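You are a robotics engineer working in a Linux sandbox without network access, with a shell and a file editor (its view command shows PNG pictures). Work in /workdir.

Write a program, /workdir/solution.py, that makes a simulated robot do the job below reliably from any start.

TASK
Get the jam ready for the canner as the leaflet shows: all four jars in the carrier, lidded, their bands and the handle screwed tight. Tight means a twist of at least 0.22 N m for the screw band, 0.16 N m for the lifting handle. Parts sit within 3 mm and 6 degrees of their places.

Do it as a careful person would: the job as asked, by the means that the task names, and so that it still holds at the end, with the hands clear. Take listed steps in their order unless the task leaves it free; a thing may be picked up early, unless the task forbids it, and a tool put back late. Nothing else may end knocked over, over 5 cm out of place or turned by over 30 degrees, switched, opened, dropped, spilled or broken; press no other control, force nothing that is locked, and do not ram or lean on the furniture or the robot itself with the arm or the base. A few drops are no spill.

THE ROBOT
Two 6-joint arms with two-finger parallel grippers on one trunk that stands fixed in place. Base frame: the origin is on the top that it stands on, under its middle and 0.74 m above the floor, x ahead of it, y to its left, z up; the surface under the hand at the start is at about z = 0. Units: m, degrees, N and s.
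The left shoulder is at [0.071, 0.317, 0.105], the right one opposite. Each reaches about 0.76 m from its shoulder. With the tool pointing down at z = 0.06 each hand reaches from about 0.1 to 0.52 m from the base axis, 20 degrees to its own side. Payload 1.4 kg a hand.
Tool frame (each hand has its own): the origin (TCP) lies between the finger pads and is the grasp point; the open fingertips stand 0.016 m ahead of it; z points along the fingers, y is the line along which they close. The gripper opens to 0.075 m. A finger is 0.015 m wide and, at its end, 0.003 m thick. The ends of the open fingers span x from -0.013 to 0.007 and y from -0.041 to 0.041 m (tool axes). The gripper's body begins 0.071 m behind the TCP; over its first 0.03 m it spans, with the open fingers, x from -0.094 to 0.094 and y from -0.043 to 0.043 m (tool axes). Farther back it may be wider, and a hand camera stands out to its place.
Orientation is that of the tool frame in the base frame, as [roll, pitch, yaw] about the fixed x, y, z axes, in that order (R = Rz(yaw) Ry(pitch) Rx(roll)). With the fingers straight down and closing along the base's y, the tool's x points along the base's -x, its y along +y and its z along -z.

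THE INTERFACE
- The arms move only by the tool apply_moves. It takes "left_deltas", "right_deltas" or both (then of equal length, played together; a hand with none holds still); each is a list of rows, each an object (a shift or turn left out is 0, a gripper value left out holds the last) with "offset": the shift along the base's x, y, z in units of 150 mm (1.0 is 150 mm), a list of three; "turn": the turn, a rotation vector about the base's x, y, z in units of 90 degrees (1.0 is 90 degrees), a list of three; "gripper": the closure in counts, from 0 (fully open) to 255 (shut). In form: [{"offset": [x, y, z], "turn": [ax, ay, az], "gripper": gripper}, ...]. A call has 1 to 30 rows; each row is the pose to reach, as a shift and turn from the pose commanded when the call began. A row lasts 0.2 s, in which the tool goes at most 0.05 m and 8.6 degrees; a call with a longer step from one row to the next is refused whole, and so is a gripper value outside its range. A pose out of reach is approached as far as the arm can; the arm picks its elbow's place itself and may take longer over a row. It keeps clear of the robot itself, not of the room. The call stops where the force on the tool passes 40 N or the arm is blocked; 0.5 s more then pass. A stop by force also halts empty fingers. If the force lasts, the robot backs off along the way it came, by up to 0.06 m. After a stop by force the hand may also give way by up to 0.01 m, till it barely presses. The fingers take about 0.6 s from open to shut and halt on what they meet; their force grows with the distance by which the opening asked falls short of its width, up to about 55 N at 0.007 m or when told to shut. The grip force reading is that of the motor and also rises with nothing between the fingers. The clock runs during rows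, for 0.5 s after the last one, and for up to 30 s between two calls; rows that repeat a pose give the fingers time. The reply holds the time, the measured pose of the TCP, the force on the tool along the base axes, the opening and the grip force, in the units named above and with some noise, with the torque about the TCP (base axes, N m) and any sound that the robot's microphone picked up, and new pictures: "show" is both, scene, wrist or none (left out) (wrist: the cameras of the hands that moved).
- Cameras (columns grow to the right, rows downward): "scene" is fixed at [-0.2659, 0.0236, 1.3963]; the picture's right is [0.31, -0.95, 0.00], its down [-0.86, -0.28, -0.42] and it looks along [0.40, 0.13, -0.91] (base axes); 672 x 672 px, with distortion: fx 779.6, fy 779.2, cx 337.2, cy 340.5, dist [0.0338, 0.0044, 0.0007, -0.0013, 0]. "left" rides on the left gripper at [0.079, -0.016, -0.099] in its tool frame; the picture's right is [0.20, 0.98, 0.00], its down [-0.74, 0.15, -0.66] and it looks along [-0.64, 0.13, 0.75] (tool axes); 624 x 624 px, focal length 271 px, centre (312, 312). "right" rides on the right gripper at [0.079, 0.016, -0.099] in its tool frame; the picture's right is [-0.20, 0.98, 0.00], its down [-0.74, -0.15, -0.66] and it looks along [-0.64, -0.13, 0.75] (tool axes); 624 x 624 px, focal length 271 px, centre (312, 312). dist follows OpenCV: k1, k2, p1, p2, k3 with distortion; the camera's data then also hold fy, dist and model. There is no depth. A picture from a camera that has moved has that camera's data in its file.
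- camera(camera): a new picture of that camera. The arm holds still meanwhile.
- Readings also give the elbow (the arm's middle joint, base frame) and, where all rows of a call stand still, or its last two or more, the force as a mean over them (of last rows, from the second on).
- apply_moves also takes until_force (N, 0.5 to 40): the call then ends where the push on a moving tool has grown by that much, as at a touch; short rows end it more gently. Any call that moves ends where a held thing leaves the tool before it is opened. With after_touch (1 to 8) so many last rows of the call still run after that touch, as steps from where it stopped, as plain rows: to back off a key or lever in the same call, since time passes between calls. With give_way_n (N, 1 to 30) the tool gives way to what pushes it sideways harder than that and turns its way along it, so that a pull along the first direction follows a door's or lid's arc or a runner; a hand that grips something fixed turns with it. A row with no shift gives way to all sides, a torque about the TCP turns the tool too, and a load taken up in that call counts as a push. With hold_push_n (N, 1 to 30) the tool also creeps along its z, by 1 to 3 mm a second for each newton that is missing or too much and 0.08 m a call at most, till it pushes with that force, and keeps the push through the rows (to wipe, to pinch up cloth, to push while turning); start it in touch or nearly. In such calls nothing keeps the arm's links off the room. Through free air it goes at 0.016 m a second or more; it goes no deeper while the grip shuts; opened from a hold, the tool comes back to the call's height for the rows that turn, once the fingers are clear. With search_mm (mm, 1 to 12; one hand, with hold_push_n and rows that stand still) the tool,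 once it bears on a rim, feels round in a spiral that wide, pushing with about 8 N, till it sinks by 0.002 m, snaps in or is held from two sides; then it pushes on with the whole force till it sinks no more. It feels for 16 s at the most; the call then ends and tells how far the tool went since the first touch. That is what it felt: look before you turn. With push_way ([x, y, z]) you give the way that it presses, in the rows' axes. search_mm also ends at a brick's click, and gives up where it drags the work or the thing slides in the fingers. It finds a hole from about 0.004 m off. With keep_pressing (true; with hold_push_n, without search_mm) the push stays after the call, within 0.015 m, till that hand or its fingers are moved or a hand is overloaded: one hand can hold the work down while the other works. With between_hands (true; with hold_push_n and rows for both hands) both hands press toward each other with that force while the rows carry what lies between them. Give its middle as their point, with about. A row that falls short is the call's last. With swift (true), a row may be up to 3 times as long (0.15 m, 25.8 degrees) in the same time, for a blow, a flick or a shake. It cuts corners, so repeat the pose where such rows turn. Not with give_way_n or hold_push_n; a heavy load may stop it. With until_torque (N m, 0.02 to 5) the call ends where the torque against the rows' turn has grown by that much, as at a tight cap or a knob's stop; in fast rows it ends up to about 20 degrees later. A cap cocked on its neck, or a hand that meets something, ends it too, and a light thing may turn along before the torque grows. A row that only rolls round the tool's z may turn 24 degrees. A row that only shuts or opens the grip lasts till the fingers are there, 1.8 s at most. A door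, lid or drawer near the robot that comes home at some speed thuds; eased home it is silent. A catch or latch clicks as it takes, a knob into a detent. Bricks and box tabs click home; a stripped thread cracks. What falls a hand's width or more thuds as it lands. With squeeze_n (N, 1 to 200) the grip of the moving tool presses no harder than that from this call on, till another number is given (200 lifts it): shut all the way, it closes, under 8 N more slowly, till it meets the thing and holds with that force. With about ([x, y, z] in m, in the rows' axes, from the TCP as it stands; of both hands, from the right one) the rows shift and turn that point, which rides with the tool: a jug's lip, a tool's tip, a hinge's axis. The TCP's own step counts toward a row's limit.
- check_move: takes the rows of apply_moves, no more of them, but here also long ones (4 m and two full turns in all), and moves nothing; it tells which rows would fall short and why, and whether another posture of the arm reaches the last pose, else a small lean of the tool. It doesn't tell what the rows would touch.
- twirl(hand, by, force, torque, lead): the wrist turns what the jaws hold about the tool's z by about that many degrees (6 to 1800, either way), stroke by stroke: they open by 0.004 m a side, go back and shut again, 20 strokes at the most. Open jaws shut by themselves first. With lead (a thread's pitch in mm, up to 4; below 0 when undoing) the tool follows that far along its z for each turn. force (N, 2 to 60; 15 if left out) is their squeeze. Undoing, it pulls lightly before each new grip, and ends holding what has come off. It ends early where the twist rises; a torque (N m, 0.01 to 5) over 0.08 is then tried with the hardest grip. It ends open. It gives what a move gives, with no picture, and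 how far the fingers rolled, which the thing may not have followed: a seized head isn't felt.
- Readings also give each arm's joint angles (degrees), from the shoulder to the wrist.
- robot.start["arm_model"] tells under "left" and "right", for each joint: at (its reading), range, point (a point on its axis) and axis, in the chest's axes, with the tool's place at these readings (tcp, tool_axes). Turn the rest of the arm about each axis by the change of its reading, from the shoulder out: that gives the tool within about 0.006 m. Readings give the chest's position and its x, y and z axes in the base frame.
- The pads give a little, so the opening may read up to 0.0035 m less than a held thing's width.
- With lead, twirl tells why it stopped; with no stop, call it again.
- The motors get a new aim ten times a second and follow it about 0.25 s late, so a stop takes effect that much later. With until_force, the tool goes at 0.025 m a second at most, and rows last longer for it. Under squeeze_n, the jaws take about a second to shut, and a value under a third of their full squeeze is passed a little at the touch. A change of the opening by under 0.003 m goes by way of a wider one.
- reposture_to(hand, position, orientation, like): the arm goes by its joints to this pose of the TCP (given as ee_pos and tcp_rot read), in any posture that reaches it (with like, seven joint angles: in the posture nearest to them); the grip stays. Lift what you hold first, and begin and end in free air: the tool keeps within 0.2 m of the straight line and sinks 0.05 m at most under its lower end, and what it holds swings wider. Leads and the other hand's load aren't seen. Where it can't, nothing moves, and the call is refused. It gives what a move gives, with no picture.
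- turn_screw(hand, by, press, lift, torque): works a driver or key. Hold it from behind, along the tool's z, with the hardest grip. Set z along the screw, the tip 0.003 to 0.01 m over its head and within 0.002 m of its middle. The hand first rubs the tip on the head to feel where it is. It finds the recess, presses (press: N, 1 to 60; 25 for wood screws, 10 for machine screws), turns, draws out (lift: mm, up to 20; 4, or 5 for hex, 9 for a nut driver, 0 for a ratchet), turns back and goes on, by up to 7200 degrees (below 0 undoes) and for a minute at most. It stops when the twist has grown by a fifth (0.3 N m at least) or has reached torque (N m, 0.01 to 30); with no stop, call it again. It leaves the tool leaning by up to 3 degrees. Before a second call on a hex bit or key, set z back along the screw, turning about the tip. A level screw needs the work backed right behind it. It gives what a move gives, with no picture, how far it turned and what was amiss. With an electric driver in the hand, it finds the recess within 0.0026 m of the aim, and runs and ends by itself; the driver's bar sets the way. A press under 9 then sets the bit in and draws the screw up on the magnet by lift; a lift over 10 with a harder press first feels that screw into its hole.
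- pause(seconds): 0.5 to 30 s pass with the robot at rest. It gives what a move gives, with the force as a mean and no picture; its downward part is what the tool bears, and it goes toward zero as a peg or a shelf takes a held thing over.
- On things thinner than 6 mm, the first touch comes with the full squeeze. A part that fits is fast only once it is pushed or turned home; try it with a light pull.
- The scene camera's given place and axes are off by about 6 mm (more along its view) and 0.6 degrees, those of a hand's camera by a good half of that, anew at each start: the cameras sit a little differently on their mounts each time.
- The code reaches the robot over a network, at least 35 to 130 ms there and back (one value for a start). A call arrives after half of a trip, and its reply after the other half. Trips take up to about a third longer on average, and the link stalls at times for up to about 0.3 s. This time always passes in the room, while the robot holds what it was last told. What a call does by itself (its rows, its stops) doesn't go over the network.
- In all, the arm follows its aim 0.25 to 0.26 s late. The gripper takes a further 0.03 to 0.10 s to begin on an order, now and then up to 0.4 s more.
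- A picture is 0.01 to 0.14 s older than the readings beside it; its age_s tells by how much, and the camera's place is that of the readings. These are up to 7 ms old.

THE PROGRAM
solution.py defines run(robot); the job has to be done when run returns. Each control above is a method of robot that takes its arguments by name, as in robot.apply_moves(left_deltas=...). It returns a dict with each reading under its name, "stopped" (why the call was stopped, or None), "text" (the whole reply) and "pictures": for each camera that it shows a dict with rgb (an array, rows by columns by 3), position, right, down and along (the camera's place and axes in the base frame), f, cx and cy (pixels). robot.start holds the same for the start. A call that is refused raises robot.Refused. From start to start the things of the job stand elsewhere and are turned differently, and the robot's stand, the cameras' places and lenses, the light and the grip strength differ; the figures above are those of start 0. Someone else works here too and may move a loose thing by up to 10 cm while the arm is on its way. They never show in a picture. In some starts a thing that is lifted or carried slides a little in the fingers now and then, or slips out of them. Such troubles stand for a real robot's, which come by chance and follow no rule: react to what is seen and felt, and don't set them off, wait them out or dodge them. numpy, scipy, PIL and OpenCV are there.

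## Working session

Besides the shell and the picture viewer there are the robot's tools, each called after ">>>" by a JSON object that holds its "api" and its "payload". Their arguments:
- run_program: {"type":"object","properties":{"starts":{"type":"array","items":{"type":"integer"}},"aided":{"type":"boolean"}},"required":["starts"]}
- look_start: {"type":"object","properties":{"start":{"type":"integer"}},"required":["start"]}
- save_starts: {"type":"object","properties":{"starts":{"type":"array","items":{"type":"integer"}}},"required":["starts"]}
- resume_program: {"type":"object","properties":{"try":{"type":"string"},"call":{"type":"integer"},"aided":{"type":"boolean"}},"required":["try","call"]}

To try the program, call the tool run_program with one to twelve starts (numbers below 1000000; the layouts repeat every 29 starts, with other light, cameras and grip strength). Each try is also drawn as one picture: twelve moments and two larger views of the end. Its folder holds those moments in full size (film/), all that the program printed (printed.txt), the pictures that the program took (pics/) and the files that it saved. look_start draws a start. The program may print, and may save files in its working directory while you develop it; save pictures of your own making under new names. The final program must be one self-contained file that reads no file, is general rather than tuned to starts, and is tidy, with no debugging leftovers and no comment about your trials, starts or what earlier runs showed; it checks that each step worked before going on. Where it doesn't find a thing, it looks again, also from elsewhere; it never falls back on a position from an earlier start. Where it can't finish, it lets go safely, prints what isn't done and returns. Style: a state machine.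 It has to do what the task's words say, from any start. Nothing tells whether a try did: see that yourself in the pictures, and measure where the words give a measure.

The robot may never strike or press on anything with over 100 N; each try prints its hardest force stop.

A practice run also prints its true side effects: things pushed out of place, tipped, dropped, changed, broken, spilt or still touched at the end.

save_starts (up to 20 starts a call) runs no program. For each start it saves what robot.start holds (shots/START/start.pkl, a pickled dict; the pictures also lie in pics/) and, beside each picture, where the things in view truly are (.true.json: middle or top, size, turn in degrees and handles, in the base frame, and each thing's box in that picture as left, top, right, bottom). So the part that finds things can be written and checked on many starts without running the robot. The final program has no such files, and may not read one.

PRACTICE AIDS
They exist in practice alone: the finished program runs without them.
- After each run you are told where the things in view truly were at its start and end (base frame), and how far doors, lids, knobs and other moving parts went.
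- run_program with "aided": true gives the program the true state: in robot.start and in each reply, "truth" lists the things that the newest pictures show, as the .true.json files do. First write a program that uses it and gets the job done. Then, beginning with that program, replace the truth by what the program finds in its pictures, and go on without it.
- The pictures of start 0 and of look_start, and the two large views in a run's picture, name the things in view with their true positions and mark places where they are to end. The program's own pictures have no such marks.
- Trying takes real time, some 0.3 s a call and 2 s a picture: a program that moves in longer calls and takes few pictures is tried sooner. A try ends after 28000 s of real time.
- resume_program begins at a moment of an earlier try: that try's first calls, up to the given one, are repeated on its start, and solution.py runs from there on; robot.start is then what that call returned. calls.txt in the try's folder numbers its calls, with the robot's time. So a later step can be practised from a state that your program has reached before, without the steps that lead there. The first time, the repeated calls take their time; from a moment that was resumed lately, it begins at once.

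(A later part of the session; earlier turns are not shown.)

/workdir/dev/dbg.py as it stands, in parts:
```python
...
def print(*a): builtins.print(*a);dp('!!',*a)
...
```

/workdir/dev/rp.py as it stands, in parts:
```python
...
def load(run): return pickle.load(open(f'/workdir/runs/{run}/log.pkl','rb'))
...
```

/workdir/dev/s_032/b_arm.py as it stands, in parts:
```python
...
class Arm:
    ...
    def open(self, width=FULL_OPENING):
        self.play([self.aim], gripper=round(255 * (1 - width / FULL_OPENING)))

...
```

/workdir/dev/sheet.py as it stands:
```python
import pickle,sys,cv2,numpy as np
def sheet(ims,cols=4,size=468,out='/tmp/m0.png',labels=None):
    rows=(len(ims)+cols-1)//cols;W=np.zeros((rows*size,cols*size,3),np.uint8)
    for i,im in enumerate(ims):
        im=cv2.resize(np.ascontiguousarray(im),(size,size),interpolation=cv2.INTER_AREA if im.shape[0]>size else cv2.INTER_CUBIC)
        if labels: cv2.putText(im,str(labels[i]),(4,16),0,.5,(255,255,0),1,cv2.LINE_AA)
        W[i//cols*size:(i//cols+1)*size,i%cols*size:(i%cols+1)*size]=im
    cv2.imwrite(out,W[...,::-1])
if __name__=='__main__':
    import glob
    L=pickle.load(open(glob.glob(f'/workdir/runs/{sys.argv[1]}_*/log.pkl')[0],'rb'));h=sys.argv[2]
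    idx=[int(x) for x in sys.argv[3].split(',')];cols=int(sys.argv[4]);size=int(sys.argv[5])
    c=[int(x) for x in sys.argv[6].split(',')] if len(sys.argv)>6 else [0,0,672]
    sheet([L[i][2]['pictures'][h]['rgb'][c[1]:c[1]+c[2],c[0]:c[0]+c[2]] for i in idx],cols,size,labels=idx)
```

```bash
cd /workdir; grep -nE "=== lid|!!|check|refit|lift|carry|place" runs/032_start12/out.txt | cut -c1-260 | sed -n 20,90p
```

```text
64:[114 338s] carry w 0.0428 grip [-1.2 -0.1 12.4] tilt [-0.4 -0.2] sd [0.6 0.2 1. ] held True REL [-0.5 -0.6 -0.7] dots True car True truetilt 1
66:[118 344s] place off [-0.9  0.1 -0.7] F [-0.3 -0.3  5.6] -> release
68:[121 349s] check share 1.0 measured (array([-1. , -0.7, -1.5]), False) true (array([-1. , -0.8,  0. ]), 0) 
69:[121 349s] choose === lid left lean 15 from [409.8  95.9] r405 roll 50 to 2 [309.9 270.2] r252 roll 50 stroke None 0.0 cost -2.0
74:[128 368s] lift w 0.0429 grip [ 0.6  0.1 13.7] tilt [-0.4 -0.8] sd [0.6 0.2 1. ] held True abs [ 2.9  1.3 -0.2] truetilt 0
76:!! carry: the left arm was stopped: stopped in row 16 (left hand): the held thing left the tool; the commanded pose is now the measured one
78:[135 383s] choose === lid left lean 8 from [403.4 167.4] r368 roll -40 to 2 [309.7 270. ] r251 roll -50 stroke None 0.0 cost -2.0
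83:[141 399s] lift w 0.0433 grip [ 0.2 -0.3 13.9] tilt [0.4 0. ] sd [0.6 0.2 1. ] held True abs [ 2.5  0.2 -0.9] truetilt 1
84:[142 404s] carry w 0.0433 grip [ 0.3 -0.3 14. ] tilt [ 0.6 -0.3] sd [0.5 0.2 0.9] held True REL [-0.  -1.1 -1.1] dots True car True truetilt 1
86:[146 410s] place off [-1.6 -0.1 -1.3] F [ 1.5 -0.5  5.6] -> release
88:[149 415s] check share 0.9 measured (array([-1.6, -0.2, -0.4]), False) true (array([-0.8,  0. ,  0. ]), 0) 
89:[149 415s] choose === lid left lean 22 from [ 278.1 -136.3] r488 roll -50 to 0 [424.8 334.7] r366 roll -50 stroke None 0.0 cost -1.2
94:[162 446s] lift w 0.0428 grip [-0.6  0.1 15.8] tilt [-0.2 -1. ] sd [0.6 0.2 1. ] held True abs [-0.4 -0.7  0.1] truetilt 0
95:[164 455s] carry w 0.0428 grip [-0.6  0.  15.7] tilt [-0.1 -1. ] sd [0.5 0.2 0.9] held True REL [-0.4 -0.3 -0.6] dots True car True truetilt 1
97:[169 464s] place off [-0.9  0.2 -1.2] F [ 1.1 -0.1  6.9] -> release
99:[172 468s] check share 1.0 measured (array([-1.3, -0.1, -0.6]), False) true (array([-1.2,  0. ,  0. ]), 0) 
100:[172 468s] choose === lid right lean 29 from [ 537.2 -113.9] r512 roll -40 to None [312.  12.] r401 roll -50 stroke None 0.0 cost 0.8
101:!! approach: the lid isn't where it was
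103:[181 497s] choose === lid right lean 35 from [ 541.6 -112.5] r517 roll 0 to None [312.  12.] r401 roll 0 stroke None 0.0 cost 1.4
108:[194 527s] lift w 0.0433 grip [ 1.9 -0.3 13.6] tilt [ 0.3 -0.8] sd [1.3 0.3 1.6] held True abs [ 0.1 -0.7 -0.1] truetilt 1
109:[196 533s] carry w 0.0433 grip [ 1.6 -0.3 13.7] tilt [ 0.4 -1.1] sd [1.2 0.3 1.6] held True abs [ 1.   1.8 -1.2] truetilt 1
111:[199 537s] place off [-1.1 -1.6 -0.6] F [0.9 0.  4.7] -> release
113:[202 542s] check 
114:[202 542s] choose === lid left lean 8 from [310.5  11. ] r382 roll 0 to 1 [334.9 360.7] r282 roll 0 stroke None 0.0 cost -1.5
119:[218 586s] lift w 0.0429 grip [ 0.  -0.1 14.1] tilt [0.1 0.1] sd [0.6 0.2 1. ] held True abs [1.1 1.3 0.4] truetilt 1
121:!! carry: the left arm was stopped: stopped in row 17 (left hand): the held thing left the tool; the commanded pose is now the measured one
123:[224 599s] choose === lid left lean 0 from [370.  184.8] r331 roll -70 to 1 [334.9 360.6] r282 roll 70 stroke None 0.0 cost 2.3
128:[233 623s] lift w 0.0435 grip [-3.7  0.3 15.8] tilt [0.2 1.4] sd [0.7 0.2 1. ] held True abs [ 2.4 -2.1 -6.2] truetilt 10
129:[235 633s] carry w 0.0435 grip [-2.8  0.6 14.6] tilt [0.3 2.3] sd [0.5 0.2 0.9] held True REL [-0.8  3.2 -4.7] dots True car True truetilt 8
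131:[238 637s] place off [-1.6 -0.1 -0.4] F [ 0.3 -0.6  4.7] -> release
133:!! The lid sits crooked.
134:[243 650s] check share 0.97 measured (array([ 0.2, -2.1,  0.1]), True) true (array([-1. , -2.2,  2. ]), 12) 
135:[245 658s] refit 
139:[248 664s] lift w 0.0435 grip [-1.9  0.  16.3] tilt [0.1 0.9] sd [0.6 0.2 1.1] held True abs [ 2.9  6.3 -7. ] truetilt 13
140:[249 667s] carry w 0.0435 grip [-2.3  0.2 16.8] tilt [0.3 1.3] sd [0.5 0.1 0.9] held True REL [-0.   3.5 -7. ] dots True car True truetilt 12
142:[253 673s] place off [-1.1  1.5 -4.6] F [0.8 1.1 5.1] -> release
144:!! The lid sits crooked.
145:[258 687s] check share 0.95 measured (array([ 0.2, -2.6,  0.1]), True) true (array([-1. , -2.2,  2. ]), 11) 
146:[260 694s] refit 
150:[263 700s] lift w 0.0435 grip [-1.9  0.2 14.2] tilt [-0.1  0.7] sd [0.6 0.2 1. ] held True abs [ 3.3  4.7 -6.3] truetilt 11
151:[264 703s] carry w 0.0435 grip [-2.2  0.4 13. ] tilt [-0.6  3. ] sd [0.5 0.1 0.9] held True REL [-1.   2.5 -4.6] dots True car True truetilt 10
153:[268 709s] place off [-0.5  0.3 -0.8] F [2.2 1.3 4. ] -> release
155:!! The lid sits crooked.
156:[274 723s] check share 0.95 measured (array([ 0.6, -3. ,  0.2]), True) true (array([ 0. , -3.2,  3. ]), 14) 
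157:[276 731s] refit 
161:[280 739s] lift w 0.0435 grip [-2.7  0.2 15.9] tilt [0.3 0.9] sd [0.6 0.2 1. ] held True abs [ 3.   6.  -7.5] truetilt 14
162:[281 741s] carry w 0.0435 grip [-2.9  0.3 16. ] tilt [0.3 1.3] sd [0.5 0.1 0.9] held True REL [-0.4  4.5 -6.9] dots True car True truetilt 13
164:[286 749s] place off [-0.5  1.1 -4.1] F [-0.4  0.8  3.2] -> release
166:!! The lid sits crooked.
167:[291 763s] check share 0.95 measured (array([ 0.2, -2.8,  1.1]), True) true (array([ 0. , -3.2,  3. ]), 12) 
168:[293 770s] refit 
172:[296 776s] lift w 0.0433 grip [-2.4  0.  16.1] tilt [0.2 0.9] sd [0.6 0.2 1.1] held True abs [ 3.2  6.1 -7.4] truetilt 13
173:[297 779s] carry w 0.0433 grip [-2.5  0.2 16.2] tilt [0.4 1.7] sd [0.5 0.1 0.9] held True REL [ 0.1  3.3 -7.4] dots True car True truetilt 12
175:[302 787s] place off [-0.   1.5 -4. ] F [0.1 0.2 5.2] -> release
177:!! The lid sits crooked.
178:[308 801s] check share 0.95 measured (array([ 0.7, -2.6,  0.5]), True) true (array([ 0. , -3.2,  2. ]), 11) 
184:[315 821s] lift w 0.0507 grip [-0.3 -0.3  7.1] tilt [ 0.1 -0.4] sd [0.5 0.2 0.8] held True abs [ 1.7  2.5 -0.2] truetilt 1
185:[317 827s] carry w 0.0507 grip [-0.5 -0.4  7.3] tilt [ 0.1 -0.3] sd [0.4 0.1 0.7] held True REL [ 0.3 -0.4 -0.4] dots True car True truetilt 1
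187:[320 832s] place off [-0.3  0.6 -0.6] F [ 1.8 -0.3  5.1] -> engage
201:[363 908s] check share None measured (array([-0.3, -0.2, -0.6]), False) true (array([-1.3, -1. , -0.5]), 0) yaw -4.0 below -163.0 diff 159.0
207:[370 929s] lift w 0.0509 grip [ 0.7 -0.3  8.3] tilt [ 0.4 -0.3] sd [0.5 0.2 0.8] held True abs [1.3 1.8 0.4] truetilt 0
208:[372 936s] carry w 0.0509 grip [ 0.6 -0.3  8.4] tilt [ 0.4 -0.2] sd [0.4 0.1 0.7] held True REL [-0.2  0.2  0.1] dots True car True truetilt 0
210:[375 941s] place off [-0.6  0.2 -0.6] F [ 0.  -0.1  7. ] -> engage
224:[417 1019s] check share None measured (array([-0.2, -0.1,  0.1]), False) true (array([ 1. ,  0.7, -0.5]), 0) yaw -64.0 below 8.0 diff 288.0
230:[431 1052s] lift w 0.0507 grip [-0.3 -0.2  9.6] tilt [ 0.1 -0.8] sd [0.5 0.2 0.8] held True abs [ 0.8  0.6 -0.4] truetilt 0
231:[433 1060s] carry w 0.0507 grip [-0.4 -0.2  9.6] tilt [ 0.1 -0.8] sd [0.4 0.1 0.7] held True REL [-0.5 -1.2  0.4] dots True car True truetilt 0
233:[437 1067s] place off [-0.5 -0.3 -0.8] F [ 0.4 -0.6  7.3] -> engage
247:[479 1147s] check share None measured (array([-1.5,  0.5,  0.6]), False) true (array([ 0.3,  0. , -0.5]), 0) yaw 157.0 below -150.0 diff 307.0
253:[489 1171s] lift w 0.0507 grip [ 0.1 -0.3  7.2] tilt [ 0.2 -0.5] sd [0.5 0.1 0.8] held True abs [1.9 1.6 0.1] truetilt 0
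254:[491 1180s] carry w 0.0507 grip [ 0.1 -0.3  7.3] tilt [ 0.2 -0.5] sd [0.4 0.1 0.7] held True REL [-1.  -0.1  0.5] dots True car True truetilt 0
256:[494 1184s] place off [-0.2  0.  -0.6] F [ 0.4 -1.4  8.8] -> engage
```

```bash
cd /workdir/dev; cat vs.py | head -20; sed -n 119,135p ../runs/032_start12/out.txt | cut -c1-200; python - <<'P'
import pickle
L,V=pickle.load(open('/workdir/runs/032_start12/log.pkl','rb'))
for v in V:
    if 215<=v['call']<=260 or 300<v['call']<660:
        T=[(t['centre'],t['tilt']) for t in v['truth'] if t['name']=='jar lid' and (t['tilt']>3)]
        if T: print(v['call'],v['state'],T)
P
python vs.py 032_start12 223,224,226,228,233,235,241,248 4 400
```

```text
# vs.py run_start call,call,... cols size : contact sheet of logged views
import pickle,sys,cv2,numpy as np
from sheet import sheet
L,V=pickle.load(open(f'/workdir/runs/{sys.argv[1]}/log.pkl','rb'))
want=sys.argv[2].split(',')
S=[v for v in V if str(v['call']) in want or v['state'] in want]
ims=[np.pad(cv2.imdecode(v['jpg'],1),((0,184),(0,0),(0,0))) for v in S][:int(sys.argv[5]) if len(sys.argv)>5 else 99]
cols=int(sys.argv[3]);size=int(sys.argv[4]);h=size*440//624
W=np.zeros(((len(ims)+cols-1)//cols*h,cols*size,3),np.uint8)
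for i,(im,v) in enumerate(zip(ims,S)):
    im=cv2.resize(im[:440],(size,h),interpolation=cv2.INTER_AREA if size<624 else cv2.INTER_CUBIC);cv2.putText(im,f"{v['call']} {v['state']}",(4,14),0,.45,(255,255,0),1,cv2.LINE_AA)
    W[i//cols*h:(i//cols+1)*h,i%cols*size:(i%cols+1)*size]=im
cv2.imwrite('/tmp/m0.png',W[...,::-1])
[218 586s] lift w 0.0429 grip [ 0.  -0.1 14.1] tilt [0.1 0.1] sd [0.6 0.2 1. ] held True abs [1.1 1.3 0.4] truetilt 1
    text 219 ['heard: thud', 'stopped in row 17 (left hand): the held thing left the tool; the commanded pose is now the measured one']
!! carry: the left arm was stopped: stopped in row 17 (left hand): the held thing left the tool; the commanded pose is now the measured one
[224 599s] recover -> choose
[224 599s] choose === lid left lean 0 from [370.  184.8] r331 roll -70 to 1 [334.9 360.6] r282 roll 70 stroke None 0.0 cost 2.3
[228 612s] approach seen-true [ 2.8  1.9 -2.5]
     settle [-0.2 -2.   1.4] -> [ 0.2 -0.7  1.5] [-0.1 -0.2  0.7] 1
     settle [ 0.2 -0.1  2.1] -> [0.3 0.2 0.7] [-0.1 -0.2 -0.8] 1
[232 620s] grasp 
[233 623s] lift w 0.0435 grip [-3.7  0.3 15.8] tilt [0.2 1.4] sd [0.7 0.2 1. ] held True abs [ 2.4 -2.1 -6.2] truetilt 10
[235 633s] carry w 0.0435 grip [-2.8  0.6 14.6] tilt [0.3 2.3] sd [0.5 0.2 0.9] held True REL [-0.8  3.2 -4.7] dots True car True truetilt 8
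     settle [ 0.3 -0.2 -0.5] -> [ 0.3 -0.2 -0.5] [ 0.2 -0.1 -0. ] 0
[238 637s] place off [-1.6 -0.1 -0.4] F [ 0.3 -0.6  4.7] -> release
[240 639s] release 
!! The lid sits crooked.
[243 650s] check share 0.97 measured (array([ 0.2, -2.1,  0.1]), True) true (array([-1. , -2.2,  2. ]), 12) 
[245 658s] refit 
223 recover [([0.366, 0.183, 0.01], 10)]
224 recover [([0.366, 0.183, 0.01], 10)]
227 approach [([0.366, 0.183, 0.01], 10)]
228 approach [([0.366, 0.183, 0.01], 10)]
233 lift [([0.364, 0.185, 0.024], 10)]
235 carry [([0.331, 0.355, 0.099], 8)]
241 check [([0.33, 0.356, 0.079], 12)]
242 check [([0.33, 0.356, 0.079], 12)]
243 check [([0.33, 0.356, 0.079], 12)]
245 refit [([0.33, 0.356, 0.079], 12)]
248 lift [([0.33, 0.355, 0.093], 13)]
249 carry [([0.331, 0.355, 0.099], 12)]
256 check [([0.33, 0.356, 0.079], 11)]
257 check [([0.33, 0.356, 0.079], 11)]
258 check [([0.33, 0.356, 0.079], 11)]
260 refit [([0.33, 0.356, 0.079], 11)]
305 check [([0.331, 0.355, 0.079], 11)]
306 check [([0.331, 0.355, 0.079], 11)]
308 check [([0.331, 0.355, 0.079], 11)]
310 approach [([0.331, 0.355, 0.079], 11)]
311 approach [([0.331, 0.355, 0.079], 11)]
315 lift [([0.331, 0.355, 0.079], 11)]
317 carry [([0.331, 0.355, 0.079], 11)]
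363 check [([0.332, 0.356, 0.079], 10)]
366 approach [([0.332, 0.356, 0.079], 10)]
367 approach [([0.332, 0.356, 0.079], 10)]
370 lift [([0.332, 0.356, 0.079], 10)]
372 carry [([0.332, 0.356, 0.079], 10)]
417 check [([0.333, 0.355, 0.079], 10)]
420 approach [([0.333, 0.355, 0.079], 10)]
421 approach [([0.333, 0.355, 0.079], 10)]
431 lift [([0.333, 0.355, 0.079], 10)]
433 carry [([0.333, 0.355, 0.079], 10)]
479 check [([0.333, 0.355, 0.079], 10)]
482 approach [([0.333, 0.355, 0.079], 10)]
483 approach [([0.333, 0.355, 0.079], 10)]
489 lift [([0.333, 0.355, 0.079], 10)]
491 carry [([0.333, 0.355, 0.079], 10)]
```

```bash
cd /workdir/dev; ls; wc -l s/*; cat s/a_geom.py s/a2_kinds.py
```

```text
a1.py
a10.py
a11.py
a12.py
a13.py
a2.py
a3.py
a4.py
a5.py
a6.py
a7.py
a8.py
a9.py
base.py
build.sh
c1.py
c2.py
c3.py
c4.py
c5.py
cal.pkl
cams.pkl
dbg.py
draw.sh
ds.py
e1.py
e10.py
e11.py
e12.py
e13.py
e14.py
e2.py
e3.py
e4.py
e5.py
e6.py
e7.py
e8.py
e9.py
ed.py
exp.py
exp2.py
held.sh
kin.py
kin0.py
lab.py
lay.py
lib.py
mk.sh
mock.py
mock2.py
obs.pkl
p
p1.py
p2.py
p_dbg.py
p_draw.py
p_h2.py
p_h3.py
p_hd.py
p_held.py
p_j.py
p_prior.py
p_sag.py
p_tilt.py
pl1.py
pnp.py
pnp_core.py
rb.py
res.sh
rp.py
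rs.py
runs.txt
runs2.txt
s
s_023
s_024
s_030
s_031
s_031pre
s_032
s_032pre
sheet.py
t1.py
t10.py
t11.py
t12.py
t13.py
t14.py
t15.py
t16.py
t17.py
t18.py
t19.py
t2.py
t20.py
t21.py
t22.py
t23.py
t24.py
t25.py
t26.py
t3.py
t4.py
t5.py
t6.py
t7.py
t8.py
t9.py
tw.py
v1.py
v2.py
v3.py
vs.py
w1.py
w2.py
w3.py
x.py
xr.py
y.py
   58 s/a2_kinds.py
  138 s/a_geom.py
  188 s/b_arm.py
  201 s/c_view.py
  221 s/d_world.py
  313 s/e_plan.py
  381 s/f_job.py
 1500 total
"""Get the jam ready for the canner: jars into the carrier, lids on, bands and handle screwed tight.

The hand cameras find the parts and, on the carrier's pattern of dots, the errors of the arms.
A state machine then fetches one part after another, places it, screws it on and checks it.
Lengths are in metres, angles in radians, forces in newtons.
"""
from collections import Counter
from dataclasses import dataclass, field, replace
from itertools import product

import cv2
import numpy as np
from scipy.spatial.transform import Rotation

rad, deg, norm = np.radians, np.degrees, np.linalg.norm
UP = np.array([0.0, 0.0, 1.0])
DOWN = np.diag([-1.0, 1.0, -1.0])


# ---------------------------------------------------------------- geometry (single values or arrays of them)

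def about(axis, angle):
    """The rotation about the base's x (0), y (1) or z (2)."""
    i, j = (axis + 1) % 3, (axis + 2) % 3
    matrix = np.zeros(np.shape(angle) + (3, 3))
    matrix[..., axis, axis] = 1
    matrix[..., i, i] = matrix[..., j, j] = np.cos(angle)
    matrix[..., j, i], matrix[..., i, j] = np.sin(angle), -np.sin(angle)
    return matrix


def rot(vector):
    return Rotation.from_rotvec(np.array(vector, float)).as_matrix()


def rotvec(matrix):
    return Rotation.from_matrix(matrix).as_rotvec()


def undo(matrix):
    return np.swapaxes(matrix, -1, -2)


def apply(matrix, vector):
    return (matrix @ np.asarray(vector)[..., None])[..., 0]


def vector(x, y, z):
    return np.stack(np.broadcast_arrays(x, y, z), -1).astype(float)


def at(point, z):
    return vector(point[..., 0], point[..., 1], z)


def polar(radius, angle, z=0.0):
    return vector(radius * np.cos(angle), radius * np.sin(angle), z)


def bearing(point):
    return np.arctan2(point[..., 1], point[..., 0])


def span(point):
    return np.hypot(point[..., 0], point[..., 1])


def wrap(angle):
    return (angle + np.pi) % (2 * np.pi) - np.pi


def attitude(heading, lean):
    """Tool axes with a level line of closing, the fingers leaning toward the heading."""
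    return about(2, heading) @ about(1, -np.asarray(lean)) @ DOWN


def heading_and_lean(axes):
    heading = bearing(axes[..., 1]) - np.pi / 2
    return heading, np.arctan2((axes[..., 2] * polar(1, heading)).sum(-1), -axes[..., 2, 2])


# ---------------------------------------------------------------- the arms' build

LOW, HIGH = rad([-148, -88, 2, -88, -88, -118]), rad([148, 118, 175, 88, 88, 118])
BACKLASH = rad([0.16, 0.05, 0.05, 0.05, 0.05, 0.05])
STIFFNESS = np.array([80.0, 80.0, 80.0, 10.0, 10.0, 10.0])
MOST_STRAIN = rad([8.3, 8.3, 8.3, 27.5, 27.5, 27.5])    # an aim farther beyond a joint's angle counts as a block
WRIST = np.array([0.044, 0.0, 0.1663])
FULL_OPENING = 0.075


def chain(base, q):
    """Shoulder, elbow, forearm's end, wrist and TCP, and the tool's axes, for joint angles q."""
    axes = about(2, q[..., 0])
    shoulder = base + axes @ [0.02, 0, 0.105]
    axes = axes @ about(1, q[..., 1])
    elbow = shoulder + axes[..., 2] * 0.264
    axes = axes @ about(1, q[..., 2] - np.pi / 2)
    forearm = elbow + axes @ [0.245, 0, 0.06]
    axes = axes @ about(1, q[..., 3] - np.pi / 2)
    wrist = forearm - axes[..., 2] * 0.074
    axes = axes @ about(0, q[..., 4]) @ about(2, q[..., 5]) @ DOWN
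    return (shoulder, elbow, forearm, wrist, wrist + axes @ WRIST), axes


def forward(base, q):
    points, axes = chain(base, q)
    return points[-1], axes


def inverse(base, position, axes):
    """Joint angles for a tool pose; where it is too far, those of the arm stretched out toward it."""
    wrist = position - axes @ WRIST - base
    swing = bearing(wrist)
    local = about(2, -swing) @ axes @ DOWN
    pitch = np.arctan2(local[..., 0, 2], local[..., 2, 2])
    out, up = span(wrist) - 0.02 + 0.074 * np.sin(pitch), wrist[..., 2] - 0.105 + 0.074 * np.cos(pitch)
    upper, lower = 0.264, np.hypot(0.245, 0.06)
    cosine = (out ** 2 + up ** 2 - upper ** 2 - lower ** 2) / (2 * upper * lower)
    bend = np.arccos(np.clip(cosine, -1, np.cos(rad(4))))
    shoulder = np.arctan2(out, up) - np.arctan2(lower * np.sin(bend), upper + lower * np.cos(bend))
    elbow = bend + np.arctan2(0.06, 0.245)
    return np.stack([swing, shoulder, elbow, np.pi + pitch - shoulder - elbow,
                     np.arcsin(np.clip(-local[..., 1, 2], -1, 1)), np.arctan2(local[..., 1, 0], local[..., 1, 1])], -1)


def friction_lag(base, q, way):
    """How far each joint trails an aim that goes that way; the shoulder lifts the harder the farther the arm is out."""
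    _, elbow, _, wrist, _ = chain(base, q)[0]
    lifting = max(0.75 + 3.5 * (span(wrist - base) + span(elbow - base) / 2 - 0.3), 0.4)
    return rad([0.27, lifting if way[1] < 0 else 0.66, 0.7, 0.65, 0.63, 0.63])


def margin(q):
    """Degrees left to the nearest joint limit or to a stretched elbow."""
    return deg(np.minimum(np.minimum(q - LOW, HIGH - q).min(-1), (q[..., 2] - rad(22)) / 2))


# ---------------------------------------------------------------- the things of the job

@dataclass(frozen=True)
class Thread:
    """How a part is screwed on."""
    pitch: float
    free_run: float     # the turn that ends shortly before it seats
    press: float        # while it runs freely
    firm_press: float   # for the last twist, when this press and ...
    side: float         # ... this push against the pocket's wall keep what is below from turning along
    tight: float        # how much the twist must rise over that of the free run


@dataclass(frozen=True)
class Kind:
    """A round thing. Heights count from its foot."""
    name: str
    rings: tuple            # (radius, height) of the circles that make its outline
    colour: str
    contrast: tuple         # weights of red, green and blue that set it, or each circle, off from what lies behind
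    backdrop: tuple = ("table",)
    cover: float = 0        # the least share of its top that shows its colour
    grip_height: float = 0  # where the pads take it ...
    pad: float = 0          # ... and with which part, counted from the TCP toward the fingertips
    squeeze: float = 0
    weight: float = 0
    entry: float = 0        # the height of its foot on the carrier where it begins to engage ...
    rest: float = 0         # ... where it comes to rest ...
    home: float = 0         # ... and where it is at the end
    thread: Thread = None

    @property
    def radius(self):
        return max(radius for radius, _ in self.rings)

    @property
    def height(self):
        return max(height for _, height in self.rings)


CARRIER = Kind("carrier", ((0.1045, 0.0017), (0.1045, 0.0037)), "grey", (1, -0.5, -0.5))
JAR = Kind("jar", ((0.0258, 0.002), (0.0267, 0.050), (0.0225, 0.070)), "red", (1, -1, 0), ("table", "wood"),
           cover=0.35, grip_height=0.044, pad=0.004, squeeze=30, weight=1.5, entry=0.022, rest=0.005, home=0.005)
LID = Kind("lid", ((0.022, 0.0078), (0.022, 0.0142)), "white", ((-0.25, 0.6, 0), (0.5, 0.2, 0)),
           cover=0.65, grip_height=0.012, pad=0.0125, squeeze=15, entry=0.075, rest=0.0695, home=0.0695)
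BAND = Kind("band", ((0.0255, 0.0), (0.0258, 0.0195), (0.0245, 0.021)), "gold", (0.5, 0.5, -1),
            cover=0.25, grip_height=0.013, pad=0.008, squeeze=20, entry=0.0845, rest=0.0705, home=0.065,
            thread=Thread(0.004, rad(430), press=20, firm_press=28, side=22, tight=0.2))
HANDLE = Kind("handle", ((0.016, 0.1075), (0.016, 0.1205), (0.013, 0.124)), "black", (0, -0.6, 0), ("table", "wood", "red"),
              cover=0.4, grip_height=0.113, pad=0.004, squeeze=30, entry=0.026, rest=0.022, home=0.018,
              thread=Thread(0.001, rad(1380), press=10, firm_press=14, side=0, tight=0.18))
PARTS = (JAR, LID, BAND, HANDLE)
RIMS = {LID: LID, BAND: replace(BAND, rings=((0.0258, 0.0185), (0.0254, 0.021)), contrast=(0.8, 0.1, -0.7))}   # as seen on a jar
POCKET_CIRCLE, POCKET_TOP, COLLAR_HEIGHT = 0.066, 0.022, 0.0258
DOTS = np.array([polar(radius, k * np.pi / 2, 0.005) for k in range(4) for radius in (0.040, 0.056, 0.072)])
LEAFLET_WIDTH, LEAFLET_HEIGHT, LEAFLET_LEAN = 0.42, 0.27, rad(22)
```

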